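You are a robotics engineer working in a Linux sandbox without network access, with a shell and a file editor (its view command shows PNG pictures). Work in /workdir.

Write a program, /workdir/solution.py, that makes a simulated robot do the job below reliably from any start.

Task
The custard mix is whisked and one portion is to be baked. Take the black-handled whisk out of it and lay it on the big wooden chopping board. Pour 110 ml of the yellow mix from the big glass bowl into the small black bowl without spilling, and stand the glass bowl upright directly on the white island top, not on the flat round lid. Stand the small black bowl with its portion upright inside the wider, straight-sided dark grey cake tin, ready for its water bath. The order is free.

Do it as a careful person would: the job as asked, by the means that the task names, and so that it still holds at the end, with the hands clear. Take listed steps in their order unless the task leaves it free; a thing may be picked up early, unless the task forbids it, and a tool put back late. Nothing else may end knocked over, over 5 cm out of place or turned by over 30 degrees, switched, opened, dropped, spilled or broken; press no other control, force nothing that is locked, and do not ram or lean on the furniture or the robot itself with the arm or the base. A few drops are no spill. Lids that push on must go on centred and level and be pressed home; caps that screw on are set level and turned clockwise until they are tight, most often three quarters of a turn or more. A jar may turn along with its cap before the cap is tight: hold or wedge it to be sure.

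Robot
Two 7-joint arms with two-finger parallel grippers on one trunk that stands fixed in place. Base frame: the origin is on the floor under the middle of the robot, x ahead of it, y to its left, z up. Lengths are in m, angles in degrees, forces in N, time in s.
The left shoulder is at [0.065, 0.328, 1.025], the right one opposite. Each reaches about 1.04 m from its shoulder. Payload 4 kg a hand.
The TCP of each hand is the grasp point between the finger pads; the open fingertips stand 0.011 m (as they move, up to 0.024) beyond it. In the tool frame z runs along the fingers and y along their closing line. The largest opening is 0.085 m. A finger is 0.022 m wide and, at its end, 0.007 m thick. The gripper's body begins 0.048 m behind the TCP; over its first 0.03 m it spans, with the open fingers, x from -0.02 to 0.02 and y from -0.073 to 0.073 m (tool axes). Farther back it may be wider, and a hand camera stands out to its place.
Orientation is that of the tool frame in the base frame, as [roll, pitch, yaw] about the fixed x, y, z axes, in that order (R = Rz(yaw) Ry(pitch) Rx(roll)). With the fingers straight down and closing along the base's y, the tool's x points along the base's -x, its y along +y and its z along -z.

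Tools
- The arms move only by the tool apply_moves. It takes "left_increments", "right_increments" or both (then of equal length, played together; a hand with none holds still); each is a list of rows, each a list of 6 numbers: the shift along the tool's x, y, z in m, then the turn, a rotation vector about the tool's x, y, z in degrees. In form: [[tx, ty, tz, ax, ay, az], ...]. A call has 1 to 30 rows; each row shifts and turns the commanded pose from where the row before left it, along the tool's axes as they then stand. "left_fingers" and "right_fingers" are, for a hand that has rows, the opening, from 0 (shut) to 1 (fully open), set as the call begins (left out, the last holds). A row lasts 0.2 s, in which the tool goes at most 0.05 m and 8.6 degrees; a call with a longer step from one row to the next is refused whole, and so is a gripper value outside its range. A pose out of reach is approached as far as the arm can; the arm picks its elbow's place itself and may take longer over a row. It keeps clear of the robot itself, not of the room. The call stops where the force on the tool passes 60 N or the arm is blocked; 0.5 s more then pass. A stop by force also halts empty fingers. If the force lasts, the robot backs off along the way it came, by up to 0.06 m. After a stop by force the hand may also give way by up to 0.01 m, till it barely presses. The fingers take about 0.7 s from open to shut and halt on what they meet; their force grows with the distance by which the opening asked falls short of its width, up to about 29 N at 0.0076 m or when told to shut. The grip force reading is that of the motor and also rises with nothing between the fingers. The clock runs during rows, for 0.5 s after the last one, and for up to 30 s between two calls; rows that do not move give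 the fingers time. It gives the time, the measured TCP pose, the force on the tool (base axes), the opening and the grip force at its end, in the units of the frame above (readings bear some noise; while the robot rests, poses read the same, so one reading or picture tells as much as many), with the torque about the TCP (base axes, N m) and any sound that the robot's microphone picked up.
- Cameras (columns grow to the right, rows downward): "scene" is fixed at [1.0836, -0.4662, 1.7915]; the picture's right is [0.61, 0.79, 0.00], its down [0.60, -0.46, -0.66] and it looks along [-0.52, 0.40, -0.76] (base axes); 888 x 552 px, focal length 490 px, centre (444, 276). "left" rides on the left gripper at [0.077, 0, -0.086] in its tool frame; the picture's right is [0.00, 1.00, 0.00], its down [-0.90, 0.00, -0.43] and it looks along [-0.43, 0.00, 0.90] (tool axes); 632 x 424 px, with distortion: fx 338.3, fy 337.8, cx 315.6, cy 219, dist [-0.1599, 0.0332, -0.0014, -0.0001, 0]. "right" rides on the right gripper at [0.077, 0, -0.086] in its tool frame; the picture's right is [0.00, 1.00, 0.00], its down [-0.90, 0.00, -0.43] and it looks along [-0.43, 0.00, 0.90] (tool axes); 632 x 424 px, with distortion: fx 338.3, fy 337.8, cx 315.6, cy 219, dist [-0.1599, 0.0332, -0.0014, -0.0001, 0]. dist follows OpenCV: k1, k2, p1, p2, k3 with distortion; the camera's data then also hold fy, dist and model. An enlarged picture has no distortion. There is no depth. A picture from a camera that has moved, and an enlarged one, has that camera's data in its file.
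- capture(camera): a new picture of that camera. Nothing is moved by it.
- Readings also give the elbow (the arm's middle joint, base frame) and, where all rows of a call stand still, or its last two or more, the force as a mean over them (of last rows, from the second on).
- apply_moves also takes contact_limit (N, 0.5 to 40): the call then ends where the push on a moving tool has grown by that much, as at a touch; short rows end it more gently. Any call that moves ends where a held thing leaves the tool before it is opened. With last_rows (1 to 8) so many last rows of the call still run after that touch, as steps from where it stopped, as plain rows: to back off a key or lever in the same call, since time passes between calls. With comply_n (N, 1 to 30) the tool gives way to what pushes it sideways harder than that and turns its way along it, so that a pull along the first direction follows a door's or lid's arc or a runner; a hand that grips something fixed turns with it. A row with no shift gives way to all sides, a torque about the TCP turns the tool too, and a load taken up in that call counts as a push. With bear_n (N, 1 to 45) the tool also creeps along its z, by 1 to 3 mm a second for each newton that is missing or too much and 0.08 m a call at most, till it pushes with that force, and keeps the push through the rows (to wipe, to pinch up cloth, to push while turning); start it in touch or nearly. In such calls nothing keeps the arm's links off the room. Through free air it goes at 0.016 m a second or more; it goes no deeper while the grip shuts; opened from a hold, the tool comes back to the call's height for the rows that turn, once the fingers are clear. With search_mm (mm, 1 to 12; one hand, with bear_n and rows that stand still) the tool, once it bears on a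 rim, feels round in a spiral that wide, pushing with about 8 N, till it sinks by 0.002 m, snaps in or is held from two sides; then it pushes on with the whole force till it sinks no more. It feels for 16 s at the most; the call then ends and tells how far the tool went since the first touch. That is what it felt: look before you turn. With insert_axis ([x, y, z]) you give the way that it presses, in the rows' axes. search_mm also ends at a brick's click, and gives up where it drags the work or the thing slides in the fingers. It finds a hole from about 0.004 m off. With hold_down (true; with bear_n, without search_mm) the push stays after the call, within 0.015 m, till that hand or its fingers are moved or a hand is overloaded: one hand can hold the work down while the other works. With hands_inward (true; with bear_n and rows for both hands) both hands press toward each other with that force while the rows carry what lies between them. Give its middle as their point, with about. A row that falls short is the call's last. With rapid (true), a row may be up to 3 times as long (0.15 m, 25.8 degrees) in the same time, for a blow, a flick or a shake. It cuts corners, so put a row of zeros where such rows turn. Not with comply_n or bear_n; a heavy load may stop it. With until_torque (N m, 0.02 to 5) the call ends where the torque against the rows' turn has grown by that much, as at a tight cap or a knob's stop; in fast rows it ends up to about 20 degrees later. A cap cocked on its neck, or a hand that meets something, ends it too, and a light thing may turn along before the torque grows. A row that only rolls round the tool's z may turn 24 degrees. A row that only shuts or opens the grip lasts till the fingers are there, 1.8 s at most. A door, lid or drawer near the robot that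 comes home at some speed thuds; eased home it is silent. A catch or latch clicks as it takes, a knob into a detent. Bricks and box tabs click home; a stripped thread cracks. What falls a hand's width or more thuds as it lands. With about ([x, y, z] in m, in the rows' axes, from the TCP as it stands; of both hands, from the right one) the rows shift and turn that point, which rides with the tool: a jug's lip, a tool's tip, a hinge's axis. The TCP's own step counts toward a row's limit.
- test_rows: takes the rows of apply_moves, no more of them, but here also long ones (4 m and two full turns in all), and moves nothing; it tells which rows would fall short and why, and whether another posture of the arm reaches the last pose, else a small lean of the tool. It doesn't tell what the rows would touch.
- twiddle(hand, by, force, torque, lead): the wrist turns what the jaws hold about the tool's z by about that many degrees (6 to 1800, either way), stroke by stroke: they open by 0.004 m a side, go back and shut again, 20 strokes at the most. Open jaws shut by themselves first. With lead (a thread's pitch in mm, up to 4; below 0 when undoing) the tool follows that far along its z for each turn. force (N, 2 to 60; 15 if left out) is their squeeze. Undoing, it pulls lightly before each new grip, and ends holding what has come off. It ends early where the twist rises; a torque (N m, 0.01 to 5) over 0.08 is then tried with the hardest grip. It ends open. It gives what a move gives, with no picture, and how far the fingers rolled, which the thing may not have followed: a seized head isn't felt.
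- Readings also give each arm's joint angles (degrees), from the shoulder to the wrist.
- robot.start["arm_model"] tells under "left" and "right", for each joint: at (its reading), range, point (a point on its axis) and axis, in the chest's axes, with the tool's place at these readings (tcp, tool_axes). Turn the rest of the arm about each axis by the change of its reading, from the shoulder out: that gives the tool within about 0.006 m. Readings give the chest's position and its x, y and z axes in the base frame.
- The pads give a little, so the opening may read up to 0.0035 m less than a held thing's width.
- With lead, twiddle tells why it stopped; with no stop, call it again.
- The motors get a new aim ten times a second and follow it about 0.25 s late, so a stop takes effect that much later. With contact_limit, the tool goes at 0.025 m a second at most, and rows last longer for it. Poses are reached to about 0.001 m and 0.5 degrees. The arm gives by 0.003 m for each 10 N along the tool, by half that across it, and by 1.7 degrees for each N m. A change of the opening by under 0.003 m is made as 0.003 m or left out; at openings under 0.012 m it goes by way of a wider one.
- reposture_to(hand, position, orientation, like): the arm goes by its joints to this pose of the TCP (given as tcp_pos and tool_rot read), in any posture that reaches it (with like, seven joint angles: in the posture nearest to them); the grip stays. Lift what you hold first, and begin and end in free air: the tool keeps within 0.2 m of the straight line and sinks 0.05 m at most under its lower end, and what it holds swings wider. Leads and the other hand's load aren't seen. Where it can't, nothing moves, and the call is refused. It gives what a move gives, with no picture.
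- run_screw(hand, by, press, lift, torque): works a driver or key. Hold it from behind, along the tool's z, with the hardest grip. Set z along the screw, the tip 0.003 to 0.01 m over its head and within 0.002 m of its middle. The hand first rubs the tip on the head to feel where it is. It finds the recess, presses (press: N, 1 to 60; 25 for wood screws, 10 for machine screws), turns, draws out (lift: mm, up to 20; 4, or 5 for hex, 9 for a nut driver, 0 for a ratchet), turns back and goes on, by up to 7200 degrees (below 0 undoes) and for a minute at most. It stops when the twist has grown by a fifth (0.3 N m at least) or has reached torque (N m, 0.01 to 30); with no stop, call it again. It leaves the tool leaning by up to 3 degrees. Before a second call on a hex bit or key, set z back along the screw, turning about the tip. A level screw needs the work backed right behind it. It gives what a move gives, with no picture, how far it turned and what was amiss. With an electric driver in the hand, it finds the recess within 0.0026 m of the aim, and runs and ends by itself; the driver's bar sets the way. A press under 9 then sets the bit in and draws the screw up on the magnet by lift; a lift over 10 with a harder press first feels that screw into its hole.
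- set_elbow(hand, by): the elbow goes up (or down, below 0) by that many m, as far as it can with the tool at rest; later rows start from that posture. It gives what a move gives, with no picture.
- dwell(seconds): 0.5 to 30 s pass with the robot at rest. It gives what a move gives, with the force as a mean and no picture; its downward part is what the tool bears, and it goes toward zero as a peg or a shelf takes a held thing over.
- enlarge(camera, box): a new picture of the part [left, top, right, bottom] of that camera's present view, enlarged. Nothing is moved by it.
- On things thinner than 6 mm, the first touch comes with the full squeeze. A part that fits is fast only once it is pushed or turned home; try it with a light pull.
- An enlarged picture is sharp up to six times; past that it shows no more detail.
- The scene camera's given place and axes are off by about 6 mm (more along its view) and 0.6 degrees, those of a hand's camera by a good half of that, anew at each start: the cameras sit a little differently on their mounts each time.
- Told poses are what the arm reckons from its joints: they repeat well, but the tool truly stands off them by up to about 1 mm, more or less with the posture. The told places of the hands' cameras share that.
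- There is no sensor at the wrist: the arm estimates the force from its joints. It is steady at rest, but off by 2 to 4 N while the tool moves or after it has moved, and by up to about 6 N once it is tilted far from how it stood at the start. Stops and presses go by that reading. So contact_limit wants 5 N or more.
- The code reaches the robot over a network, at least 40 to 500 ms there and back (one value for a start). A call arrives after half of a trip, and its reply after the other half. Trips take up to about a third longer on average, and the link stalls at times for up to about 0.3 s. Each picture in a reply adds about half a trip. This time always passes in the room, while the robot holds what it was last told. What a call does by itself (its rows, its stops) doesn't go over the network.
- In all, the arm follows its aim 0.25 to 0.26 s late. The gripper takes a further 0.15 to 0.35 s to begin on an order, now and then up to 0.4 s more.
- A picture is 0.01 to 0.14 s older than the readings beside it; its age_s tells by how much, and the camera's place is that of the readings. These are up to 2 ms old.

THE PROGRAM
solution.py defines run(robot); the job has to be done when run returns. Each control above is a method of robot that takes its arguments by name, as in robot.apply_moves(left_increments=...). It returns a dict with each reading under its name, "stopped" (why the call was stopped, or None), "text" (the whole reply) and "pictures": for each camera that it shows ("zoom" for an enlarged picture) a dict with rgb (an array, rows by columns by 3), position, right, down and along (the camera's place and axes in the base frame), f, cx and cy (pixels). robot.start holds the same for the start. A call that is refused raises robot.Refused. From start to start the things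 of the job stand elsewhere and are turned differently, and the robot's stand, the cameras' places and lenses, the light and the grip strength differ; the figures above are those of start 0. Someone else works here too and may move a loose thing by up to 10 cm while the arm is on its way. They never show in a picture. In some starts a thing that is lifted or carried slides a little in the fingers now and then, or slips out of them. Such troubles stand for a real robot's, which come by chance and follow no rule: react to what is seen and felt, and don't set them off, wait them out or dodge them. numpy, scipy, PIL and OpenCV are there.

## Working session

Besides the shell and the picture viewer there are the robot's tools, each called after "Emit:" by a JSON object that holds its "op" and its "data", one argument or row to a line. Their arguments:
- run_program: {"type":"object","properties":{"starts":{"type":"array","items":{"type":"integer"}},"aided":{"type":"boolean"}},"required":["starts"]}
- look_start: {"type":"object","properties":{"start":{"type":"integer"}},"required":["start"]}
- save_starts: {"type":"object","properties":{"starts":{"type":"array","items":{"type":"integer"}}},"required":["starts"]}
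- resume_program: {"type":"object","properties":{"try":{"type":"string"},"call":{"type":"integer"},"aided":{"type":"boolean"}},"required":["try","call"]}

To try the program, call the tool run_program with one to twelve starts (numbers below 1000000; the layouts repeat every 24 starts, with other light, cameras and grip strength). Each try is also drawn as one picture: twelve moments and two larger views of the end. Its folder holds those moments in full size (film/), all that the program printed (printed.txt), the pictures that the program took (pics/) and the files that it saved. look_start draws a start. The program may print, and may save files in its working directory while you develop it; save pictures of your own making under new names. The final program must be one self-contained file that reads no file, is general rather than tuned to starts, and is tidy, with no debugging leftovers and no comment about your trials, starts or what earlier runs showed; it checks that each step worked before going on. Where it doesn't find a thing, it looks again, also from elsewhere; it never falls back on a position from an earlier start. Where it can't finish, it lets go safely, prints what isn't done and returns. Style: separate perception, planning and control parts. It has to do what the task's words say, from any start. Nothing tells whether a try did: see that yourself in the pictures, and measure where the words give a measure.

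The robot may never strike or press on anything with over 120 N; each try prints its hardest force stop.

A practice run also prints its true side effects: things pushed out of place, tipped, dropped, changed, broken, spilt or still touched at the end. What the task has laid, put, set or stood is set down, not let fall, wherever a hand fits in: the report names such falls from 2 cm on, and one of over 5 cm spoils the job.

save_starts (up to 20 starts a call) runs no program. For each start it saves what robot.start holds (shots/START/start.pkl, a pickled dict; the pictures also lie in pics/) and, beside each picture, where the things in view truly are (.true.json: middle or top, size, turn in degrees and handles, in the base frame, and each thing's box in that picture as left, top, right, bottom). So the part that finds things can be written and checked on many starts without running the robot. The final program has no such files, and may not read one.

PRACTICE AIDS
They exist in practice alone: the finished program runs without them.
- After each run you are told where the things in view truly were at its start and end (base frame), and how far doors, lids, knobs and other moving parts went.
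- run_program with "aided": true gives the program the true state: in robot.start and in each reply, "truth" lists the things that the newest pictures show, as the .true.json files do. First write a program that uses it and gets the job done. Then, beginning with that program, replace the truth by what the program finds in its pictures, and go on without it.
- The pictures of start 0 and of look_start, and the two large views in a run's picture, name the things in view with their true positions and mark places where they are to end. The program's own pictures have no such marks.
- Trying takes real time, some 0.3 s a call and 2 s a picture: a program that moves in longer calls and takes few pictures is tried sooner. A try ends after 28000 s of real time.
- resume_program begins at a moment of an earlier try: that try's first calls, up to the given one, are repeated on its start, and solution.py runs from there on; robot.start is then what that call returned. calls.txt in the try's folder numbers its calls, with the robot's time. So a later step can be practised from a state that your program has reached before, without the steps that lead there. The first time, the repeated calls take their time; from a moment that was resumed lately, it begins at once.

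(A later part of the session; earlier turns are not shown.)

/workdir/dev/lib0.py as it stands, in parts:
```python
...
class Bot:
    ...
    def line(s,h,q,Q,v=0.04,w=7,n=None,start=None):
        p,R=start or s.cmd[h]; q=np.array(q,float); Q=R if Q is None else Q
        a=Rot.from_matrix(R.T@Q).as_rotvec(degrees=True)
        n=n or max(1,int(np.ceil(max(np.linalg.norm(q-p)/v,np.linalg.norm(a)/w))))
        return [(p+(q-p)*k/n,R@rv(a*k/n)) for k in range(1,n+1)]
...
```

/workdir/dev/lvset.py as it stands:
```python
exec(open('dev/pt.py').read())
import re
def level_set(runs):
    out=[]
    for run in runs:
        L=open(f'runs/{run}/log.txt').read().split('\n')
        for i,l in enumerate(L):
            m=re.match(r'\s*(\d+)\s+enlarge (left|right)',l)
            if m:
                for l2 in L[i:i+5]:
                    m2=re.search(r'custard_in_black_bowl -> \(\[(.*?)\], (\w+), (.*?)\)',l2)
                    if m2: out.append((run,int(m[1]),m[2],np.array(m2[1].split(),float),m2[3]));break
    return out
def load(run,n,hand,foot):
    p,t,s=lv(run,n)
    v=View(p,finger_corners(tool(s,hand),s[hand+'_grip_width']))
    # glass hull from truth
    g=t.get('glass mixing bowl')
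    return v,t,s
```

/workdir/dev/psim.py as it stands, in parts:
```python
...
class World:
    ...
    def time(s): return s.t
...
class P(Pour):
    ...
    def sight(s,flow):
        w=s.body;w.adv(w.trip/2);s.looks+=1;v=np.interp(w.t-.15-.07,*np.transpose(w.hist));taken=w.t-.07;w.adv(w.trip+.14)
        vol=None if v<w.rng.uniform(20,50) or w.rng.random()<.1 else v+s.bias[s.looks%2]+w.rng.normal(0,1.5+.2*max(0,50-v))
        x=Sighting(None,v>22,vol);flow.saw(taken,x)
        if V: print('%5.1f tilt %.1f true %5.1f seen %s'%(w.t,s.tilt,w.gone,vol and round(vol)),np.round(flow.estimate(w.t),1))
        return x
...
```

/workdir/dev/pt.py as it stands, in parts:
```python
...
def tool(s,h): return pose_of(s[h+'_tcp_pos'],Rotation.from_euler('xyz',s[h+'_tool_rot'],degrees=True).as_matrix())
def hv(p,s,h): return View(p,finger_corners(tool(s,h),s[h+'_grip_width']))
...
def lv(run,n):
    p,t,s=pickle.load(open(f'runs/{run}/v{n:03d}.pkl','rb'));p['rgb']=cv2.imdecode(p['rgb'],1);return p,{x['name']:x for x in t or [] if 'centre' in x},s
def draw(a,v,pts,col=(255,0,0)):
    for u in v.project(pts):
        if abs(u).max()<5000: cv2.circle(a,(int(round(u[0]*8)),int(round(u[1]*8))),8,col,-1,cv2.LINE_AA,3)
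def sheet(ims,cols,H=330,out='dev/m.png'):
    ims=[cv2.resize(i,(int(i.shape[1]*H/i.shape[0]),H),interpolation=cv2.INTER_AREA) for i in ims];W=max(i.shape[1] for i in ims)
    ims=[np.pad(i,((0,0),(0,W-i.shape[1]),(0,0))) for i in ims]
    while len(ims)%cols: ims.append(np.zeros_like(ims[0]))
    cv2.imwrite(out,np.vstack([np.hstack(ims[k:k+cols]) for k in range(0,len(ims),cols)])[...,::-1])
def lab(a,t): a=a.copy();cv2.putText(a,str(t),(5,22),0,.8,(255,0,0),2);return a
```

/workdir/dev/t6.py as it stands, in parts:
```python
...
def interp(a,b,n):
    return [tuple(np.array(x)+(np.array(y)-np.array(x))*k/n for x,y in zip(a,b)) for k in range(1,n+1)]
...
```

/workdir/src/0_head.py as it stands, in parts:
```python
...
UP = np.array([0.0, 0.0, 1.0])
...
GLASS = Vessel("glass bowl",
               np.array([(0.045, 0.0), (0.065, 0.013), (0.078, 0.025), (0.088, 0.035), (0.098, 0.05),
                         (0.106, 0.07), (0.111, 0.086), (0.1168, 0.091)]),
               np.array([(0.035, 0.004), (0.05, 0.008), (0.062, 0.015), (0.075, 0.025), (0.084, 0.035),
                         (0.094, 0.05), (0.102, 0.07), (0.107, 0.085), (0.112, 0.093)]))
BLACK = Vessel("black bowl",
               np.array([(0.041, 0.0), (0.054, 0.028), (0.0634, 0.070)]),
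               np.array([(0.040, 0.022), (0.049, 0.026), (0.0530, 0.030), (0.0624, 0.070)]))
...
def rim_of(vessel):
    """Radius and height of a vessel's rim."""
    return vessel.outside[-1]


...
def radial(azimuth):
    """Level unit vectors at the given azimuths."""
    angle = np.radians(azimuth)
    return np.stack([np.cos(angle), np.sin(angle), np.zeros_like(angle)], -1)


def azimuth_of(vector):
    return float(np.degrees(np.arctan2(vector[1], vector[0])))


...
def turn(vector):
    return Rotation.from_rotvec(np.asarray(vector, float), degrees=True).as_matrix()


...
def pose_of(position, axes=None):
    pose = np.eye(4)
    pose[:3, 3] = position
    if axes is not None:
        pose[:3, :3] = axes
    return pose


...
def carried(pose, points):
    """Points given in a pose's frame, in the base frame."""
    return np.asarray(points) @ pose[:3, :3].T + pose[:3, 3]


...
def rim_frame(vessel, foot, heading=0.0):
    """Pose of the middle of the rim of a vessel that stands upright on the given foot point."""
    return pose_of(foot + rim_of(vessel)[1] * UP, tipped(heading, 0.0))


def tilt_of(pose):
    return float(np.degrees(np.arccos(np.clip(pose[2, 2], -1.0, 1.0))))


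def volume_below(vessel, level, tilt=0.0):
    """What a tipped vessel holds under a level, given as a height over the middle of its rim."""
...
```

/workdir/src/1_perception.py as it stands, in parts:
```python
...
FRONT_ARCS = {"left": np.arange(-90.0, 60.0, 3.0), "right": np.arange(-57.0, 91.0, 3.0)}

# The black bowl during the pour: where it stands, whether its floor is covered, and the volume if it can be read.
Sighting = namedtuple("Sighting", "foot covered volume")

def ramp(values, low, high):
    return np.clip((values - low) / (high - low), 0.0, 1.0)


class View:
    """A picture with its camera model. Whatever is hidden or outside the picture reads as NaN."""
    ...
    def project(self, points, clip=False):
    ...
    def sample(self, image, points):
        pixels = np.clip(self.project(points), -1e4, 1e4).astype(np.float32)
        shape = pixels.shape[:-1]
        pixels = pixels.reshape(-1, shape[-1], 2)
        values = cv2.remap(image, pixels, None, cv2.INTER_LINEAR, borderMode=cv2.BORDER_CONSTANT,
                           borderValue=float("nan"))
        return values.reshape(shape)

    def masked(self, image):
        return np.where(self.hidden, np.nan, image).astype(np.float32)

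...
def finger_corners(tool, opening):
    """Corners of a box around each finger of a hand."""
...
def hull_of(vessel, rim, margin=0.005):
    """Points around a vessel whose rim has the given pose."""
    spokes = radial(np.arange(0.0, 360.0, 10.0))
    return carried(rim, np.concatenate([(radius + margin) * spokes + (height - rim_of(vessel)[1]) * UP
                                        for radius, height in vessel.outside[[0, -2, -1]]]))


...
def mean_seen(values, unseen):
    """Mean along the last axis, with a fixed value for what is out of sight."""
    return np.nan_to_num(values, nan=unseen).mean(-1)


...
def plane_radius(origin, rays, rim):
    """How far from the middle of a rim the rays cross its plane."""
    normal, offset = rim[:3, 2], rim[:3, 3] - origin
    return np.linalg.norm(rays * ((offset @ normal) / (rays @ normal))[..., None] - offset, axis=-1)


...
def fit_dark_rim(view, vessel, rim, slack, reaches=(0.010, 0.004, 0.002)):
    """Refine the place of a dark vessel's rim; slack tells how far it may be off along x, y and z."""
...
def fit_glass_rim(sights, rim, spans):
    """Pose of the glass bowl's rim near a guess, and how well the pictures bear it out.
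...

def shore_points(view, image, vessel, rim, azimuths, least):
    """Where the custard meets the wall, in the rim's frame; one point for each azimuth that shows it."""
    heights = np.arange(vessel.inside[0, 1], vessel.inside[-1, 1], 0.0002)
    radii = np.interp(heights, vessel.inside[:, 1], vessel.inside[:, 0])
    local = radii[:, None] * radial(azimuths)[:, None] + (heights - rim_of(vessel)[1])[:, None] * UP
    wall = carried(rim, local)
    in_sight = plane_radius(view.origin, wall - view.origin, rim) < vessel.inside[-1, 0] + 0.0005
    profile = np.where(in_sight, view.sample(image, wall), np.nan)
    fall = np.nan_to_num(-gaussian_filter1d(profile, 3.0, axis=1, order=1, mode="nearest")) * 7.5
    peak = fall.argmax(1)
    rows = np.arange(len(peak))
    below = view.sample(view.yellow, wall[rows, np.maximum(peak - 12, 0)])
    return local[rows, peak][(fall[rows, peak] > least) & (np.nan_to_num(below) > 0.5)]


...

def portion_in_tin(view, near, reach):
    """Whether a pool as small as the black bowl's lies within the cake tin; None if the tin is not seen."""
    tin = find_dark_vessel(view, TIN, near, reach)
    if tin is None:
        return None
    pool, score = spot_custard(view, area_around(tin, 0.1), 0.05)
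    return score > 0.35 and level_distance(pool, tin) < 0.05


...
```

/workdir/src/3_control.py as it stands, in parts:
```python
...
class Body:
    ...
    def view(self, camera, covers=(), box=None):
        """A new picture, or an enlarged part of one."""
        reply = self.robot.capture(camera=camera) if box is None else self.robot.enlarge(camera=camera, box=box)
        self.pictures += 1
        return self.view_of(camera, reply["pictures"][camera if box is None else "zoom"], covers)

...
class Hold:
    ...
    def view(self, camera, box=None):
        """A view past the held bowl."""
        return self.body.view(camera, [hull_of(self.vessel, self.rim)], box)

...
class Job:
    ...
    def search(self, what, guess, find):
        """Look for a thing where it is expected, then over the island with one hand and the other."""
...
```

```bash
cd /workdir; cat > dev/t23.py <<'EOF'
exec(open('dev/lvset.py').read())
exec(open('src/2_planning.py').read())
S=level_set(sys.argv[1:] or [f'010_start{k}' for k in range(8)])
D=[];last=None
for run,n,hand,foot,old in S:
    p,t,s=lv(run,n)
    T=tool(s,hand)
    if run!=last:
        last=run;L=open(f'runs/{run}/log.txt').read().split('\n')
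        i=[k for k,l in enumerate(L) if re.match(r'\s*%d\s+enlarge'%n,l)][0]
        j=max(k for k in range(i) if 'fit_glass_rim' in L[k]);m=re.search(r'P\[(.*?)\] r\[(.*?)\]',L[j])
        rim0=pose_of(np.array(m[1].split(),float),turn(np.array(m[2].split(),float)))
        c=max(k for k in range(j) if ' capture ' in L[k]);nc=int(L[c].split()[0]);grips={}
        for h,nn in (('left',nc-1),('right',nc)):
            p0,_,s0=lv(run,nn);r1,_=fit_glass_rim([(hv(p0,s0,h),FRONT_ARCS[h])],rim0,(.01,.01,.01,0,0))
            grips[h]=np.linalg.inv(tool(s0,h))@r1
    D.append((run,n,hand,old,foot,T,s[hand+'_grip_width'],T@grips[hand]))
pickle.dump(D,open('dev/walls.pkl','wb'));print(len(D))
EOF
python3 dev/t23.py
python3 - <<'EOF'
import re
s=open('/workdir/src/1_perception.py').read()
a=s.index('def shore_points');b=s.index('def portion_in_tin')
new='''def wall_of(view, vessel, rim, azimuths):
    """Lines up the inner wall, one for each azimuth: their points in the rim's frame, and as far as they are in sight."""
    heights = np.arange(vessel.inside[0, 1], vessel.inside[-1, 1], WALL_STEP)
    radii = np.interp(heights, vessel.inside[:, 1], vessel.inside[:, 0])
    local = radii[:, None] * radial(azimuths)[:, None] + (heights - rim_of(vessel)[1])[:, None] * UP
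    wall = carried(rim, local)
    in_sight = plane_radius(view.origin, wall - view.origin, rim) < vessel.inside[-1, 0] + 0.0005
    return local, np.where(in_sight[..., None], wall, view.origin)


def fall_of(profiles, blur):
    """How much the values fall per mm up the wall."""
    return np.nan_to_num(-gaussian_filter1d(profiles, blur / WALL_STEP, axis=1, order=1, mode="nearest")) * 0.001 / WALL_STEP


def custard_in_glass(views, rim):
    """Volume of custard in the held glass bowl, or None."""
    shore = []
    for hand, azimuths in (("left", np.arange(-50.0, 15.0, 2.0)), ("right", np.arange(-15.0, 50.0, 2.0))):
        local, wall = wall_of(views[hand], GLASS, rim, azimuths)
        fall = fall_of(views[hand].sample(views[hand].yellow, wall), 0.0006)
        shore.extend(local[np.arange(len(fall)), fall.argmax(1)][fall.max(1) > 0.17])
    return volume_below(GLASS, np.median(shore @ rim[2, :3]), tilt_of(rim)) if len(shore) > 15 else None


def custard_in_black_bowl(view, foot):
    """What a close view shows of the black bowl near a foot point; None if it is not there.

    The shore is the highest sharp line that runs level round the wall with custard under it. The shadows
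    and reflections on the custard lie lower, and its mirror image on the wall is dim and has no sharp edge.
    """
    rim, agreeing = fit_dark_rim(view, BLACK, rim_frame(BLACK, foot), (0.02, 0.02, 0.01))
    if agreeing < 0.25:
        return None
    local, wall = wall_of(view, BLACK, rim, azimuth_of(rim[:3, 3] - view.origin) + np.arange(-80.0, 80.1))
    red, green, blue = (view.sample(view.masked(channel), wall) for channel in cv2.split(view.smooth))
    glow = np.log(red + 0.5 * np.maximum(green - blue, 0.0) + 25.0)
    custard = ramp(blue / red, 0.6, 0.45) * ramp(red / view.white, 0.2, 0.3)
    covered = mean_seen(custard[:, :5].ravel(), 0.5) > 0.6
    fall = fall_of(glow, 0.0004)
    edges = ramp(fall - fall_of(glow, 0.0012), 0.0, 0.04) * np.nan_to_num(np.roll(custard, 8, axis=1))
    votes = gaussian_filter1d(edges, 0.0004 / WALL_STEP, axis=1).sum(0)
    peaks, _ = find_peaks(votes, height=max(8.0, 0.45 * votes.max()), prominence=5.0)
    return Sighting(np.append(rim[:2, 3], foot[2]), covered, None if not len(peaks) else
                    volume_below(BLACK, local[0, peaks[-1], 2])), votes, local, edges


'''
open('/workdir/dev/newlevel.py','w').write('from scipy.signal import find_peaks\nWALL_STEP=.0002\n'+new)
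EOF
cat > dev/t24.py <<'EOF'
exec(open('dev/pt.py').read())
exec(open('dev/newlevel.py').read())
import re,warnings;warnings.simplefilter('ignore')
D=pickle.load(open('dev/walls.pkl','rb'))
def times(run): return {int(l.split()[0]):float(l.split()[1]) for l in open(f'runs/{run}/calls.txt') if l.split()[0].isdigit()}
last=None
for run,n,hand,old,foot,T0,w,grim in D:
    if run!=last: print('==',run);T=times(run);last=run
    p,t,s=lv(run,n);o=''
    for cov in ([hull_of(GLASS,grim)],[]):
        v=View(p,[*finger_corners(T0,w),*cov])
        x,votes,local,_=custard_in_black_bowl(v,foot)
        pk,pr=find_peaks(votes,height=5,prominence=3)
        o+='| %s %6s %-42s'%('C' if x.covered else '-',x.volume and round(x.volume,1),' '.join('%d:%d'%(volume_below(BLACK,local[0,k,2]),votes[k]) for k in pk[::-1][:5]))
    if old!='None' or x.volume: print('%3d %6.1f %s old %5s'%(n,T[n],hand[0],old[:5]),o)
EOF
python3 dev/t24.py
```

```text
131
== 010_start0
 57  115.0 l old 18.35 | C   18.1 18:55                                     | C   19.4 19:80                                     
 59  116.6 r old 51.01 | C   52.7 52:76 18:28                               | C   52.7 52:90 18:28                               
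 61  118.3 l old 78.67 | C   79.4 79:73 36:32                               | C   79.4 79:93 36:46                               
 62  118.7 r old 88.52 | C   90.3 90:77 52:24 22:29                         | C   88.4 88:91 52:25 22:31                         
 63  119.2 l old 92.26 | C   92.1 92:74 42:44                               | C   93.9 93:94 44:58 20:9                          
 64  119.6 r old 96.75 | C   97.6 97:84 52:21 23:23                         | C   97.6 97:99 52:21 22:26                         
 67  123.3 l old 116.5 | C  116.1 116:63 84:20 54:25 20:12                  | C  117.9 426:7 301:10 159:8 117:90 88:23           
 68  123.8 r old  None | C  114.2 114:50 88:15 32:20                        | C  112.3 386:7 252:6 112:70 88:14 29:24            
== 010_start1
 52  118.0 l old  None | -   None                                           | -   34.6 34:9                                      
 60  126.0 l old  None | -   None                                           | -   11.5 11:10                                     
 62  128.0 r old 36.16 | C   36.1 36:78 15:21                               | C   36.1 36:86 14:21                               
 64  129.9 l old 55.87 | C   56.2 56:82 23:55                               | C   56.2 56:88 23:58                               
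 66  131.9 r old 93.08 | C   93.9 93:86 23:25                               | C   93.9 93:92 23:27                               
 67  132.6 l old 95.82 | C   95.7 95:80 45:61                               | C   95.7 95:87 45:60                               
 70  136.7 r old  None | C  117.9 117:51 90:18 51:19 25:18                  | C  116.1 452:7 375:5 312:7 201:8 116:63            
 71  137.3 l old 53.79 | C  114.2 114:33 92:19 52:52                        | C  114.2 443:8 323:6 207:7 114:42 92:19            
 72  137.9 r old  None | C  117.9 117:50 90:18 51:19 26:18                  | C  116.1 455:6 312:7 201:7 116:60 90:17            
 74  140.2 l old 52.41 | C  116.1 116:37 90:22 51:60 18:5                   | C  116.1 403:9 341:5 282:7 167:9 116:39            
 76  142.5 r old  None | C  117.9 117:64 90:17 49:19                        | C  117.9 117:72 90:16 42:19                        
 78  144.8 l old 123.4 | C  123.6 123:72 56:55 12:10                        | C  123.6 123:78 56:54 12:13                        
 81  148.7 r old 137.8 | C  136.8 136:78 47:19                              | C  136.8 407:7 336:5 286:7 181:9 136:86            
 82  149.3 l old 132.8 | C  133.0 132:74 73:31 11:6                         | C  133.0 438:8 317:9 197:6 132:82 73:34            
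== 010_start2
 62  118.6 r old 14.17 | C   14.1 14:82                                     | C   14.1 14:84                                     
 64  120.1 l old 35.47 | C   34.6 34:72                                     | C   36.1 36:77                                     
 66  121.7 r old 60.79 | C   63.3 63:96 22:18                               | C   63.3 63:100 22:19                              
 68  123.2 l old 84.76 | C   84.8 84:85 45:38                               | C   84.8 84:86 45:40 16:5                          
 69  123.7 r old 96.21 | C   97.6 97:105 52:21 23:13                        | C   97.6 97:110 52:22 23:16                        
 72  127.3 l old 113.0 | C  114.2 114:62 92:15 54:33 20:5                   | C  114.2 440:7 382:8 258:9 167:9 114:68            
 73  127.7 r old 116.8 | C  117.9 117:80 88:8 52:19                         | C  117.9 364:6 221:6 117:85 88:9 52:21             
== 010_start3
 50  103.0 r old  None | -   None                                           | -   34.6 321:5 108:5 34:8                          
 58  109.3 r old  None | -   None                                           | -   14.1 14:8                                      
 60  110.6 l old 2.508 | -   None 117:5                                     | C   11.5 142:6 11:16                               
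 62  112.0 r old 21.91 | C   22.3 22:52                                     | C   20.9 65:6 20:69                                
 64  113.4 l old 50.37 | C   51.0 152:5 51:75 20:43                         | C   51.0 152:6 51:83 20:53                         
 66  114.8 r old 59.54 | C   61.5 61:58 20:31                               | C   61.5 61:69 20:31                               
 68  116.1 l old 79.58 | C   79.4 169:6 79:78 36:34                         | C   79.4 169:7 79:85 36:39 12:9                    
 69  116.4 r old 81.71 | C   81.2 81:72 52:23 22:27                         | C   83.0 132:5 82:83 52:19 20:27                   
 70  116.7 l old 82.89 | C   83.0 163:5 82:74 39:38                         | C   83.0 165:7 82:80 39:42 12:10                   
 71  117.1 r old 91.97 | C   92.1 92:65 54:18 22:26                         | C   92.1 142:6 92:76 54:15 22:26                   
 72  117.4 l old 91.98 | C   92.1 152:5 92:74 44:37                         | C   93.9 154:6 93:81 44:44 11:12                   
 73  117.7 r old 95.23 | C   95.7 95:70 25:24                               | C   95.7 146:5 95:81 52:14 23:24                   
 74  118.0 l old 95.40 | C   95.7 175:5 95:78 42:34                         | C   95.7 175:6 95:86 42:39 22:14                   
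 75  118.4 r old 95.86 | C   95.7 95:68 23:25                               | C   95.7 146:5 95:79 23:25                         
 76  118.7 l old 97.08 | C   97.6 157:6 97:75 73:12 44:39                   | C   97.6 142:7 97:82 73:11 44:45 11:11             
 77  119.0 r old 98.47 | C   99.4 99:69 51:22 23:25                         | C   99.4 99:80 52:18 23:25                         
 78  119.3 l old 95.07 | C   95.7 155:5 95:81 44:41                         | C   95.7 155:6 95:88 45:48 20:14                   
 80  120.7 r old 103.3 | C  104.9 104:74 77:10 51:18 25:19                  | C  104.9 152:5 104:85 79:8 51:17 23:18             
 83  123.9 l old 116.2 | C  117.9 117:55 93:20 54:34                        | C  117.9 400:8 339:6 275:8 169:11 117:64           
 84  124.2 r old  None | -  117.9 117:49 90:17 49:26                        | C  117.9 398:6 350:6 280:7 171:9 117:63            
== 010_start4
 64  115.9 l old 20.64 | C   20.9 20:65                                     | C   20.9 20:75                                     
 66  117.3 r old 44.28 | C   44.3 44:70 18:29                               | C   44.3 146:7 44:83 18:30                         
 68  118.8 l old 56.20 | C   56.2 56:76 25:40                               | C   56.2 56:84 23:51                               
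 70  120.3 r old 72.71 | C   74.0 73:72 51:27 23:26                         | C   74.0 157:6 73:83 51:24 22:27                   
 71  120.7 l old 80.77 | C   81.2 81:81 39:43                               | C   81.2 81:88 39:52                               
 72  121.0 r old 88.42 | C   90.3 90:74 52:21 25:24                         | C   90.3 90:84 52:21 23:27                         
 73  121.4 l old 92.12 | C   92.1 92:80 44:49                               | C   93.9 93:87 45:58 12:9                          
 74  121.7 r old 96.73 | C   97.6 97:79 36:20                               | C   97.6 150:5 97:90 36:22                         
 75  122.1 l old 98.90 | C   95.7 95:81 47:48 15:8                          | C   99.4 99:85 52:55 16:15                         
 78  125.5 r old  None | C  110.5 110:41 84:16 44:25                        | C  110.5 452:6 386:9 275:8 173:11 110:52           
 79  125.8 l old  None | C  106.8 106:44 86:18 54:37                        | C  108.6 440:6 380:8 317:5 258:9 108:52            
== 010_start5
 52  111.0 l old  None | -   None                                           | -  112.3 112:8 65:5 16:6                           
 60  118.0 l old 7.806 | C   11.5 11:28                                     | C   11.5 11:43                                     
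 62  119.6 r old 35.27 | C   36.1 36:65 12:20                               | C   34.6 34:77 12:21                               
 64  121.2 l old 58.25 | C   59.7 59:77 22:42                               | C   59.7 59:86 22:55                               
 66  122.9 r old 80.21 | C   79.4 79:77 51:20 20:28                         | C   79.4 79:86 51:18 20:31                         
 67  123.4 l old 93.17 | C   93.9 93:81 40:36                               | C   97.6 97:82 44:43                               
 68  123.9 r old 96.01 | C   97.6 97:81 52:18 22:27                         | C   95.7 95:90 52:17 20:29                         
 71  127.5 l old 111.4 | C  114.2 114:49 52:39                              | C  112.3 440:7 319:6 217:7 112:58 75:14            
 72  128.0 r old 111.5 | C  112.3 112:56 84:15 51:25 25:26                  | C  114.2 345:8 293:6 236:7 185:7 114:67            
== 010_start6
 50  112.0 r old  None | -   None                                           | -  290.9 384:7 290:9 181:11 54:7 11:12             
 54  116.3 r old  None | -   None                                           | C   22.3 22:9                                      
 56  118.1 l old  None | -   None                                           | -   11.5 11:8                                      
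 58  119.8 r old  None | -   None                                           | C   11.5 11:10                                     
 60  121.6 l old 32.64 | C   31.4 31:64                                     | C   34.6 34:67                                     
 62  123.3 r old  None | C   52.7 52:60                                     | C   54.5 54:75 19:18                               
 64  125.1 l old 86.52 | C   88.4 88:81 52:31                               | C   88.4 88:87 40:27                               
 67  128.9 r old  None | -  116.1 116:39 84:12 42:34                        | C  117.9 452:7 389:8 343:10 229:8 177:9            
 68  129.4 l old 100.0 | C   97.6 97:43 70:22                               | C   97.6 436:6 312:6 252:5 97:45 54:36             
 69  129.9 r old  None | -  112.3 112:31 42:32                              | C  112.3 450:9 341:10 229:9 112:50 75:14           
 71  132.1 l old 102.4 | C   97.6 97:47 56:28                               | C   97.6 407:5 286:5 181:6 97:50 54:39             
 73  134.3 r old  None | C  114.2 114:45 86:17 51:17                        | C  116.1 116:61 88:14 52:18 15:15                  
 75  136.0 l old 121.5 | C  123.6 123:72 56:23 20:20                        | C  123.6 123:86 56:34 20:27                        
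 78  139.9 r old  None | -  136.8 136:43 103:13 47:32                       | C  138.7 364:9 308:7 256:8 138:68 103:15           
 79  140.4 l old 132.9 | C  138.7 138:50 92:23 51:15                        | C  138.7 410:8 286:6 183:8 138:61 86:25            
== 010_start7
 95  173.6 r old  None | -   None                                           | C   10.3 65:7 10:10                                
 97  175.1 l old 20.71 | -   22.3 22:44                                     | C   20.9 20:73                                     
 99  176.7 r old 51.17 | C   52.7 123:5 52:71 18:30                         | C   52.7 121:8 52:84 18:32                         
101  178.2 l old 70.00 | C   70.4 70:63 36:30                               | C   72.2 72:81 25:46                               
102  178.7 r old 77.97 | C   79.4 152:5 79:75 51:22 22:29                   | C   79.4 150:8 79:85 51:21 20:33                   
103  179.1 l old 81.37 | C   81.2 146:5 81:67 40:31                         | C   81.2 144:5 81:83 36:40                         
104  179.5 r old 86.91 | C   88.4 165:5 88:66 52:21 22:27                   | C   90.3 165:8 90:73 52:21 22:31                   
105  180.0 l old 92.49 | C   92.1 92:66 47:31                               | C   93.9 93:82 42:42                               
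106  180.4 r old 95.53 | C   95.7 155:5 95:77 49:17 22:25                   | C   95.7 159:8 95:86 22:31                         
107  180.8 l old 94.54 | C   93.9 93:64 51:37                               | C   95.7 95:80 47:49 18:15                         
108  181.2 r old 105.6 | C  104.9 104:71 40:17 22:18                        | C  106.8 106:80 39:19 22:23                        
111  184.7 l old  None | -  114.2 114:36 66:38                              | C  114.2 436:8 341:7 205:7 114:47 95:20            
112  185.1 r old  None | C  117.9 117:47 93:18 51:25                        | C  117.9 426:8 295:7 169:10 117:60 95:18           
```

```bash
cd /workdir; cat > dev/t25.py <<'EOF'
exec(open('dev/pt.py').read())
exec(open('dev/newlevel.py').read())
D=pickle.load(open('dev/walls.pkl','rb'))
want=[a.split(':') for a in sys.argv[1:]];ims=[]
for run,n,hand,old,foot,T0,w,grim in D:
    if [run[-1],str(n)] not in want: continue
    p,t,s=lv(run,n)
    v=View(p,[*finger_corners(T0,w),hull_of(GLASS,grim)])
    rim,ag=fit_dark_rim(v,BLACK,rim_frame(BLACK,foot),(.02,.02,.01))
    x,votes,local,_=custard_in_black_bowl(v,foot)
    print(n,hand,rim[:3,3].round(4).tolist(),ag,x.volume,t['black bowl']['centre'],p['f'])
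    a=(255*(p['rgb']/255)**.6).astype(np.uint8).copy()
    draw(a,v,carried(rim,.0634*radial(np.arange(0,360,5.))))
    k=np.argmin([abs(volume_below(BLACK,z)-x.volume) for z in local[0,:,2]])
    draw(a,v,carried(rim,local[::6,k]),(0,0,255))
    u=v.project(rim[:3,3]).astype(int);ims.append(lab(a[max(0,u[1]-220):u[1]+130,max(0,u[0]-230):u[0]+230],n))
sheet(ims,3,460)
EOF
python3 dev/t25.py 6:67 6:68 6:71 6:73 6:75 6:79
```

```text
67 right [0.3524, 0.2602, 0.9836] 0.5609756097560976 116.06333034122197 [0.348, 0.252, 0.945] 601.3
68 left [0.3493, 0.2544, 0.9785] 0.6206896551724138 97.5652327082887 [0.348, 0.252, 0.945] 613.6
71 left [0.3492, 0.2544, 0.9783] 0.625 97.5652327082887 [0.348, 0.252, 0.945] 601.8
73 right [0.352, 0.2597, 0.9842] 0.5853658536585366 114.20385217555757 [0.348, 0.252, 0.945] 574.0
75 left [0.3493, 0.2543, 0.9779] 0.6292134831460674 123.56211649989648 [0.348, 0.252, 0.945] 586.2
79 left [0.3491, 0.2547, 0.9782] 0.6091954022988506 138.69785257404672 [0.348, 0.252, 0.945] 622.3
```

View /workdir/dev/m.png

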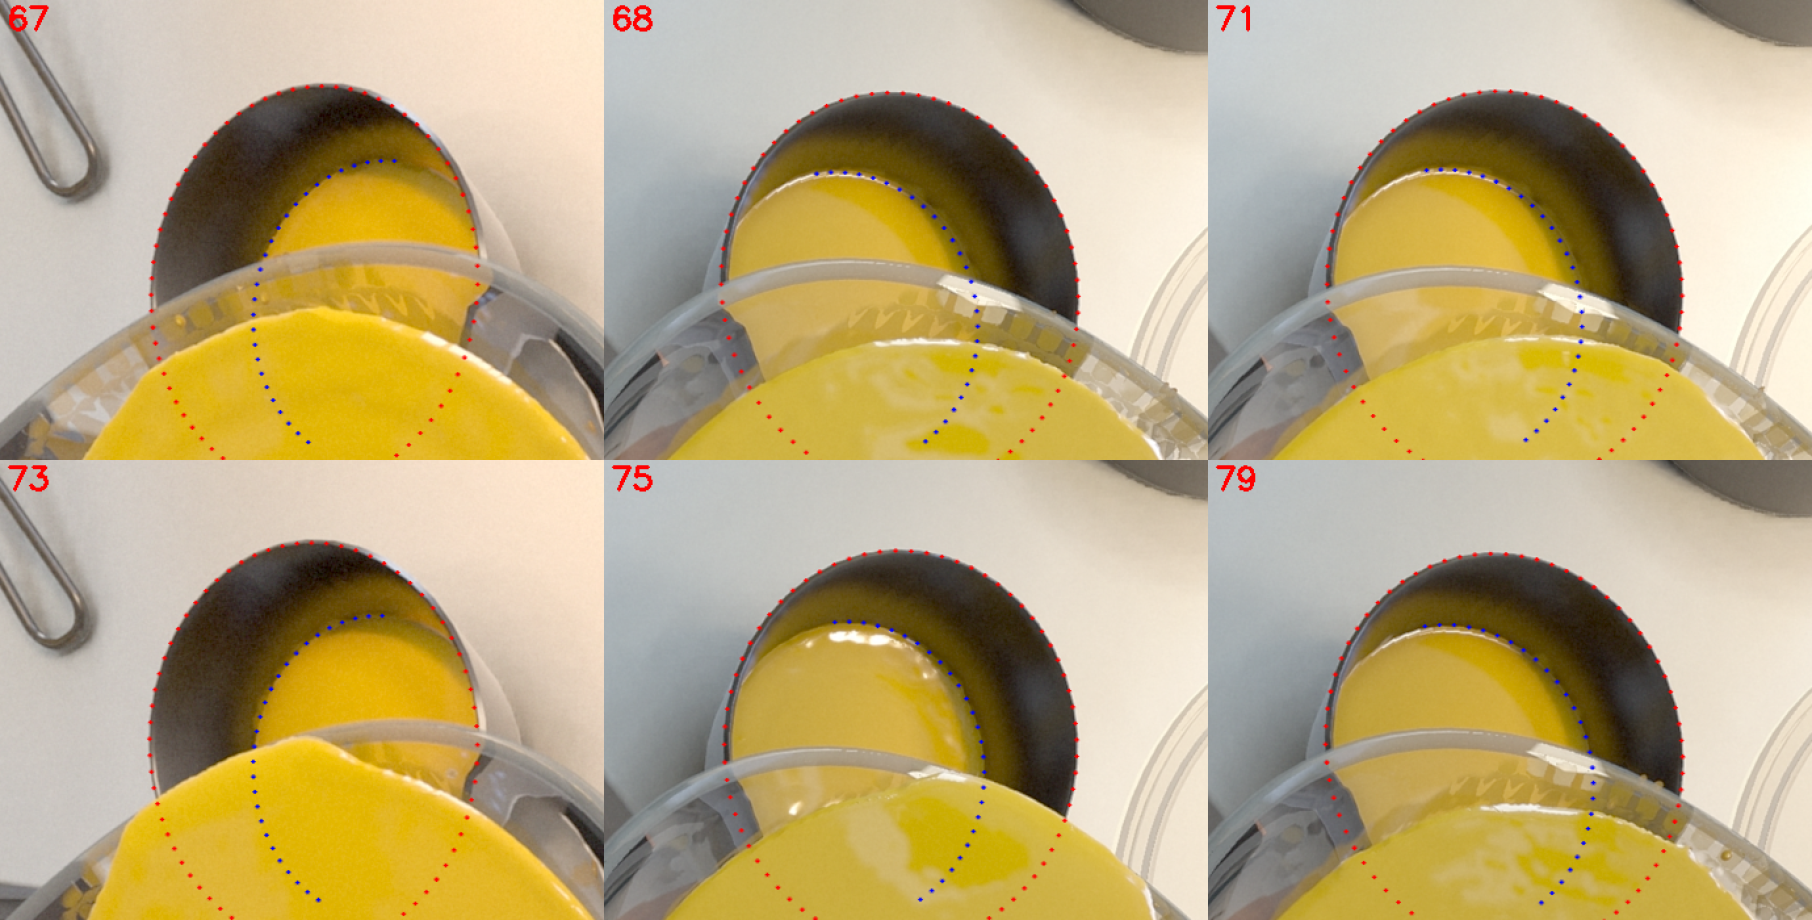

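```bash
cd /workdir; cat > dev/t26.py <<'EOF'
exec(open('dev/pt.py').read())
exec(open('dev/newlevel.py').read())
import warnings;warnings.simplefilter('ignore')
D=pickle.load(open('dev/walls.pkl','rb'))
settled={'0':(67,68),'1':(70,71,72,74,76,81,82),'2':(72,73),'3':(83,84),'4':(78,79),'5':(71,72),'6':(67,68,69,71,73,78,79),'7':(111,112)}
flow={'0':(63,64),'3':(76,77),'5':(67,68)}
rows=[]
import matplotlib;matplotlib.use('Agg');import matplotlib.pyplot as plt
fig,ax=plt.subplots(6,6,figsize=(20,13));ax=iter(ax.ravel())
for run,n,hand,old,foot,T0,w,grim in D:
    if n not in settled[run[-1]]+flow.get(run[-1],()): continue
    p,t,s=lv(run,n)
    view=View(p,[*finger_corners(T0,w),hull_of(GLASS,grim)])
    rim,ag=fit_dark_rim(view,BLACK,rim_frame(BLACK,foot),(.02,.02,.01))
    local, wall = wall_of(view, BLACK, rim, azimuth_of(rim[:3, 3] - view.origin) + np.arange(-80.0, 80.1))
    red, green, blue = (view.sample(view.masked(channel), wall) for channel in cv2.split(view.smooth))
    custard = ramp(blue / red, 0.75, 0.6) * ramp(red / view.white, 0.2, 0.3)
    vols=np.array([volume_below(BLACK,z) for z in local[0,:,2]]);a=next(ax);o=''
    for name,glow in dict(old=np.log(red + 0.5 * np.maximum(green - blue, 0.0) + 25.0),rb=np.log(np.maximum(red-blue,0)+25),lin=np.log(np.sqrt(np.maximum((red**2+green**2)/2-blue**2,0))+25)).items():
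        fall = fall_of(glow, 0.0004)
        edges = ramp(fall - fall_of(glow, 0.0012), 0.0, 0.04) * np.nan_to_num(np.roll(custard, 8, axis=1))
        votes = gaussian_filter1d(edges, 0.0004 / WALL_STEP, axis=1).sum(0)
        peaks, _ = find_peaks(votes, height=max(8.0, 0.45 * votes.max()), prominence=5.0)
        a.plot(vols,votes);o+=' %s %.1f (%d)'%(name,vols[peaks[-1]],votes[peaks[-1]])
    a.set_xlim(40,170);a.set_title(f'{run[-1]}:{n} {hand}');a.grid();print(run[-1],n,hand[0],o)
plt.tight_layout();plt.savefig('dev/m.png',dpi=85)
EOF
python3 dev/t26.py
```

```text
Traceback (most recent call last):
  File "/workdir/dev/t26.py", line 8, in <module>
    import matplotlib;matplotlib.use('Agg');import matplotlib.pyplot as plt
    ^^^^^^^^^^^^^^^^^
ModuleNotFoundError: No module named 'matplotlib'
```

```bash
cd /workdir; python3 - <<'EOF'
s=open('dev/t26.py').read()
s=s.replace("import matplotlib;matplotlib.use('Agg');import matplotlib.pyplot as plt\n","ims=[]\n").replace("fig,ax=plt.subplots(6,6,figsize=(20,13));ax=iter(ax.ravel())\n","")
s=s.replace("a=next(ax);","a=np.full((200,300,3),255,np.uint8);cols=iter([(255,0,0),(0,160,0),(0,0,255)]);[cv2.line(a,(int((x-40)*2.3),0),(int((x-40)*2.3),200),(200,200,200)) for x in (50,100,110,120,150)];")
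s=s.replace("a.plot(vols,votes);","cv2.polylines(a,[np.column_stack([(vols-40)*2.3,200-2*votes]).astype(np.int32)],False,next(cols),1,cv2.LINE_AA);")
s=s.replace("a.set_xlim(40,170);a.set_title(f'{run[-1]}:{n} {hand}');a.grid();","ims.append(lab(a,f'{run[-1]}:{n} {hand}'));")
s=s.replace("plt.tight_layout();plt.savefig('dev/m.png',dpi=85)","sheet(ims,6,200)")
open('dev/t26.py','w').write(s)
EOF
python3 dev/t26.py
```

```text
0 63 l  old 92.1 (74) rb 92.1 (75) lin 93.9 (73)
0 64 r  old 97.6 (84) rb 97.6 (81) lin 97.6 (83)
0 67 l  old 116.1 (63) rb 116.1 (63) lin 116.1 (62)
0 68 r  old 114.2 (50) rb 112.3 (41) lin 114.2 (51)
1 70 r  old 117.9 (51) rb 116.1 (42) lin 116.1 (51)
1 71 l  old 114.2 (33) rb 52.7 (55) lin 114.2 (34)
1 72 r  old 117.9 (50) rb 116.1 (42) lin 116.1 (51)
1 74 l  old 116.1 (37) rb 52.7 (64) lin 116.1 (38)
1 76 r  old 117.9 (64) rb 116.1 (56) lin 116.1 (65)
1 81 r  old 136.8 (78) rb 136.8 (65) lin 136.8 (79)
1 82 l  old 133.0 (74) rb 133.0 (66) lin 133.0 (73)
2 72 l  old 114.2 (62) rb 114.2 (54) lin 114.2 (62)
2 73 r  old 117.9 (80) rb 117.9 (72) lin 117.9 (80)
3 76 l  old 97.6 (75) rb 97.6 (61) lin 97.6 (76)
3 77 r  old 99.4 (69) rb 97.6 (57) lin 99.4 (69)
3 83 l  old 117.9 (55) rb 116.1 (40) lin 117.9 (55)
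3 84 r  old 117.9 (49) rb 116.1 (37) lin 117.9 (50)
4 78 r  old 110.5 (41) rb 108.6 (31) lin 110.5 (41)
4 79 l  old 106.8 (44) rb 104.9 (36) lin 108.6 (45)
5 67 l  old 93.9 (81) rb 93.9 (80) lin 93.9 (81)
5 68 r  old 97.6 (81) rb 95.7 (81) lin 97.6 (81)
5 71 l  old 114.2 (49) rb 114.2 (38) lin 114.2 (50)
5 72 r  old 112.3 (56) rb 112.3 (45) lin 112.3 (56)
6 67 r  old 116.1 (39) rb 116.1 (39) lin 116.1 (38)
6 68 l  old 97.6 (48) rb 116.1 (36) lin 99.4 (45)
6 69 r  old 112.3 (31) rb 112.3 (28) lin 112.3 (31)
6 71 l  old 97.6 (51) rb 116.1 (38) lin 99.4 (47)
6 73 r  old 114.2 (45) rb 114.2 (43) lin 114.2 (45)
6 78 r  old 136.8 (43) rb 136.8 (40) lin 136.8 (43)
6 79 l  old 136.8 (52) rb 136.8 (47) lin 136.8 (52)
7 111 l  old 114.2 (36) rb 110.5 (31) lin 114.2 (36)
7 112 r  old 117.9 (47) rb 116.1 (37) lin 117.9 (48)
```

View /workdir/dev/m.png

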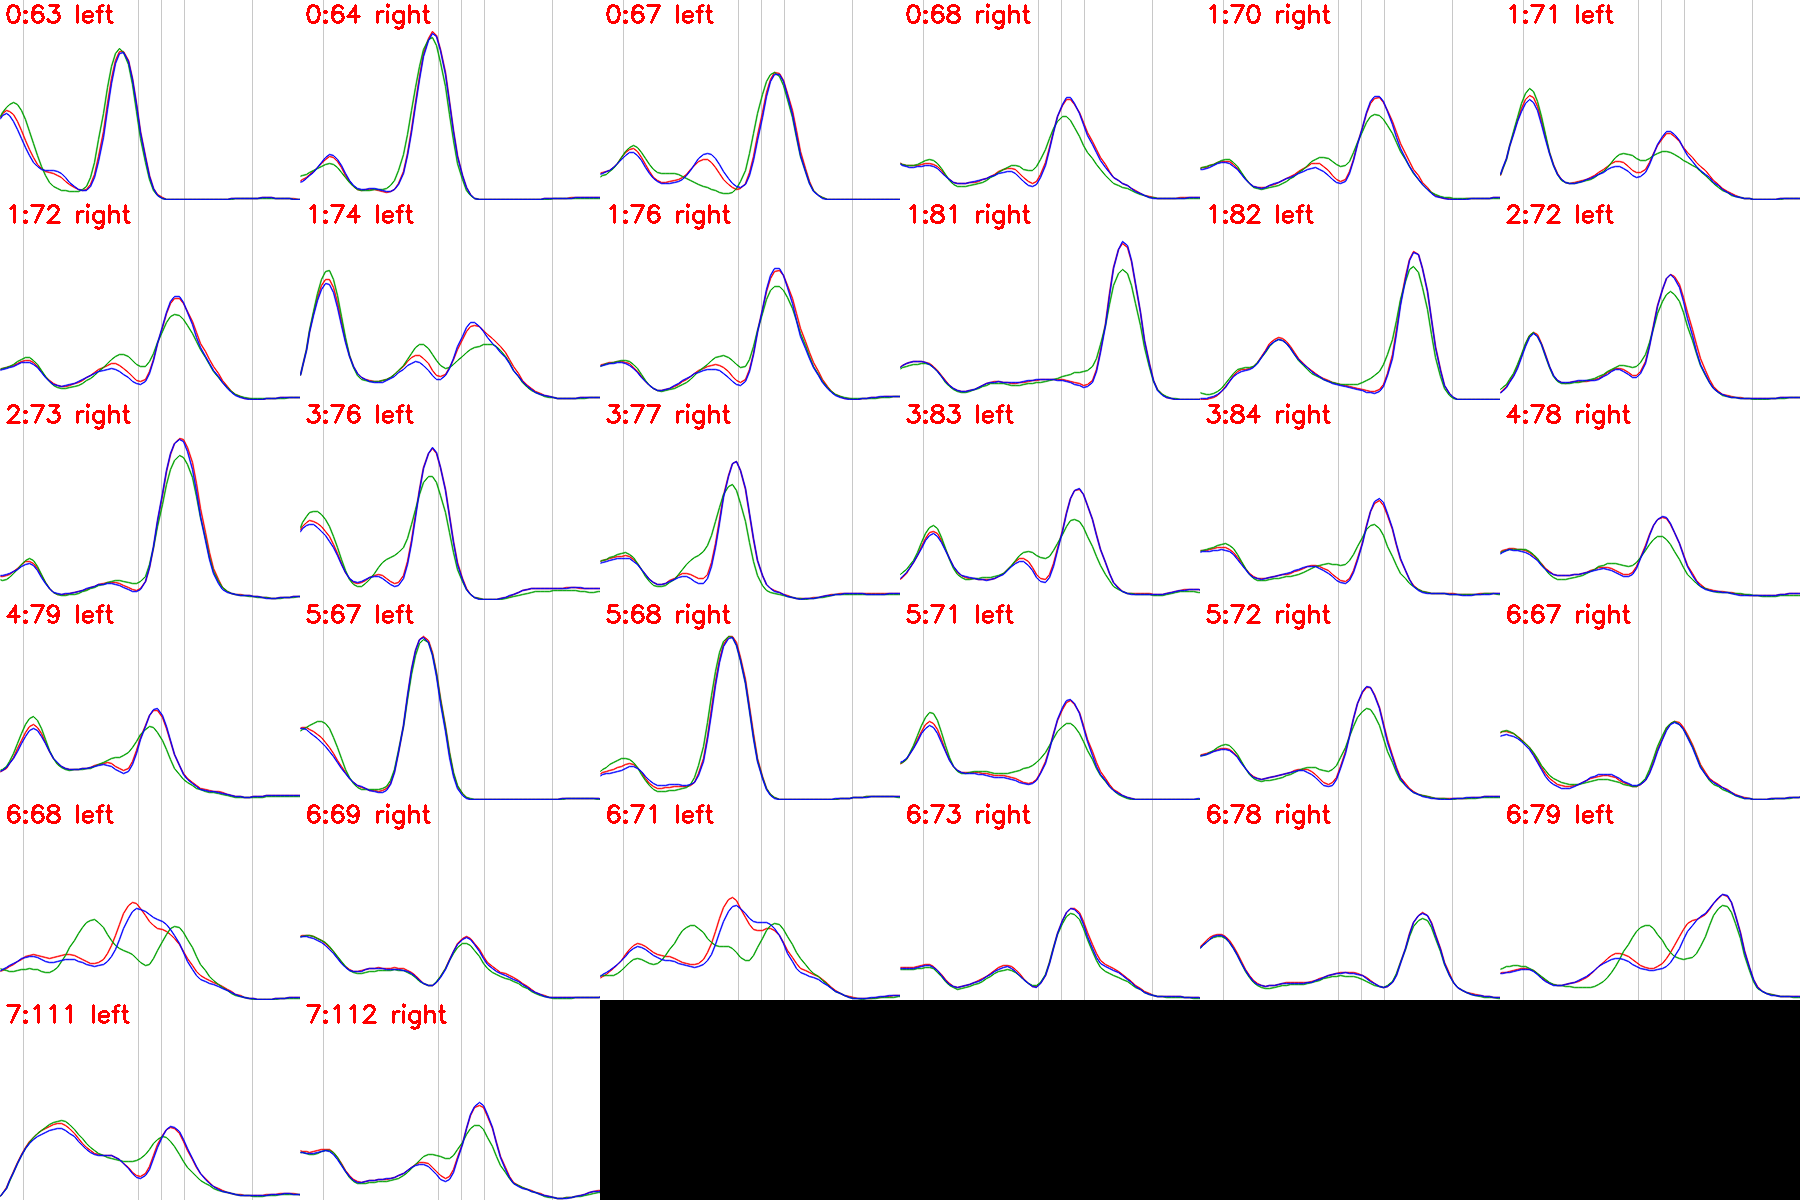

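```bash
cd /workdir; python3 - <<'EOF'
s=open('/workdir/src/1_perception.py').read()
a=s.index('def shore_points');b=s.index('def portion_in_tin')
new='''def wall_of(view, vessel, rim, azimuths):
    """Points up the inner wall at each azimuth: in the rim's frame, and in the base frame where in sight."""
    heights = np.arange(vessel.inside[0, 1], vessel.inside[-1, 1], WALL_STEP)
    radii = np.interp(heights, vessel.inside[:, 1], vessel.inside[:, 0])
    local = radii[:, None] * radial(azimuths)[:, None] + (heights - rim_of(vessel)[1])[:, None] * UP
    wall = carried(rim, local)
    in_sight = plane_radius(view.origin, wall - view.origin, rim) < vessel.inside[-1, 0] + 0.0005
    return local, np.where(in_sight[..., None], wall, view.origin)


def fall_of(profiles, blur):
    """How much the values fall for each mm up the wall."""
    slope = gaussian_filter1d(profiles, blur / WALL_STEP, axis=1, order=1, mode="nearest")
    return np.nan_to_num(-slope) * 0.001 / WALL_STEP


def custard_in_glass(views, rim):
    """Volume of custard in the held glass bowl, or None."""
    shore = []
    for hand, azimuths in (("left", np.arange(-50.0, 15.0, 2.0)), ("right", np.arange(-15.0, 50.0, 2.0))):
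        local, wall = wall_of(views[hand], GLASS, rim, azimuths)
        fall = fall_of(views[hand].sample(views[hand].yellow, wall), 0.0006)
        shore.extend(local[np.arange(len(fall)), fall.argmax(1)][fall.max(1) > 0.17])
    return volume_below(GLASS, np.median(shore @ rim[2, :3]), tilt_of(rim)) if len(shore) > 15 else None


def custard_in_black_bowl(view, foot):
    """What a close view shows of the black bowl near a foot point; None if it is not there.

    The shore is the highest sharp line that runs level round the wall and has custard under it. Shadows
    and glints on the custard lie lower, and its mirror image on the wall is dim and has no sharp edge.
    """
    rim, agreeing = fit_dark_rim(view, BLACK, rim_frame(BLACK, foot), (0.02, 0.02, 0.01))
    if agreeing < 0.25:
        return None
    foot = np.append(rim[:2, 3], foot[2])
    local, wall = wall_of(view, BLACK, rim, azimuth_of(foot - view.origin) + np.arange(-80.0, 80.1))
    red, green, blue = (view.sample(view.masked(channel), wall) for channel in cv2.split(view.smooth))
    glow = np.log(np.maximum((red + green) / 2 - blue, 0.0) + 25.0)
    custard = np.nan_to_num(ramp(blue / red, 0.75, 0.6) * ramp(red / view.white, 0.2, 0.3))
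    edges = ramp(fall_of(glow, 0.0004) - fall_of(glow, 0.0012), 0.0, 0.04) * np.roll(custard, 8, axis=1)
    votes = gaussian_filter1d(edges.sum(0), 2.0)
    strong = np.flatnonzero(votes > max(15.0, 0.3 * votes.max()))
    if not len(strong):
        return Sighting(foot, None)
    shore = max(strong[strong > strong[-1] - 7], key=votes.__getitem__)
    return Sighting(foot, volume_below(BLACK, local[0, shore, 2]))


'''
s=s[:a]+new+s[b:]
s=s.replace('''# The black bowl during the pour: where it stands, whether its floor is covered, and the volume if it can be read.
Sighting = namedtuple("Sighting", "foot covered volume")''','''WALL_STEP = 0.0002            # between the heights at which a wall is searched for the custard's shore

# The black bowl during the pour: where it stands, and what is in it once its floor is covered.
Sighting = namedtuple("Sighting", "foot volume")''')
open('/workdir/src/1_perception.py','w').write(s)
EOF
cat > dev/t24.py <<'EOF'
exec(open('dev/pt.py').read())
import re,warnings;warnings.simplefilter('ignore')
D=pickle.load(open('dev/walls.pkl','rb'))
def times(run): return {int(l.split()[0]):float(l.split()[1]) for l in open(f'runs/{run}/calls.txt') if l.split()[0].isdigit()}
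last=None;R={}
for run,n,hand,old,foot,T0,w,grim in D:
    if run!=last: print('\n==',run);T=times(run);last=run
    p,t,s=lv(run,n);o=[]
    for cov in ([hull_of(GLASS,grim)],[]):
        v=View(p,[*finger_corners(T0,w),*cov]);t0=time.time()
        x=custard_in_black_bowl(v,foot);o.append(x.volume and round(x.volume))
    print('%d%s %s/%s'%(n,hand[0],*o),end='  ')
    R.setdefault(run,[]).append((n,T[n],p['age_s'],o[0],tilt_of(grim)))
print(time.time()-t0)
pickle.dump(R,open('dev/levels.pkl','wb'))
EOF
python3 dev/t24.py
```

```text
== 010_start0
51r None/None  53l None/13  55r None/None  57l 18/19  59r 51/53  61l 78/79  62r 90/90  63l 92/92  64r 98/96  67l 116/118  68r 116/120  
== 010_start1
50r None/None  52l None/None  54r None/None  56l None/None  58r None/None  60l None/13  62r 36/36  64l 56/58  66r 94/94  67l 96/98  70r 120/122  71l 114/114  72r 122/122  74l 122/118  76r 122/122  78l 124/124  81r 137/137  82l 133/133  
== 010_start2
50r None/None  52l None/14  54r None/None  56l None/None  58r None/None  60l None/19  62r 14/15  64l 35/36  66r 62/63  68l 85/85  69r 98/96  72l 116/118  73r 120/120  
== 010_start3
50r None/None  52l None/None  54r None/None  56l None/None  58r None/14  60l None/54  62r 25/25  64l 51/51  66r 60/60  68l 79/79  69r 81/81  70l 83/83  71r 90/92  72l 92/94  73r 94/94  74l 96/96  75r 94/96  76l 98/98  77r 98/98  78l 96/96  80r 103/103  83l 116/118  84r 116/120  
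== 010_start4
50r None/None  52l None/None  54r None/None  56l None/17  58r None/None  60l None/15  62r None/None  64l 21/21  66r 44/44  68l 56/56  70r 74/74  71l 81/81  72r 90/90  73l 92/92  74r 98/98  75l 94/99  78r 110/112  79l 105/118  
== 010_start5
50r None/None  52l None/21  54r None/12  56l None/None  58r None/None  60l 12/14  62r 35/35  64l 60/60  66r 79/79  67l 94/99  68r 96/96  71l 114/116  72r 112/116  
== 010_start6
50r None/12  52l None/15  54r None/None  56l None/12  58r None/None  60l 35/35  62r 53/53  64l 87/87  67r 116/120  68l 118/122  69r 112/131  71l 122/125  73r 118/124  75l 122/122  78r 137/137  79l 137/137  
== 010_start7
83r None/None  85l None/236  87r None/None  89l None/13  91r None/None  93l None/13  95r None/22  97l 22/21  99r 51/51  101l 70/70  102r 78/79  103l 81/81  104r 88/88  105l 92/92  106r 96/96  107l 94/96  108r 105/105  111l 110/118  112r 116/120  0.08167672157287598
```

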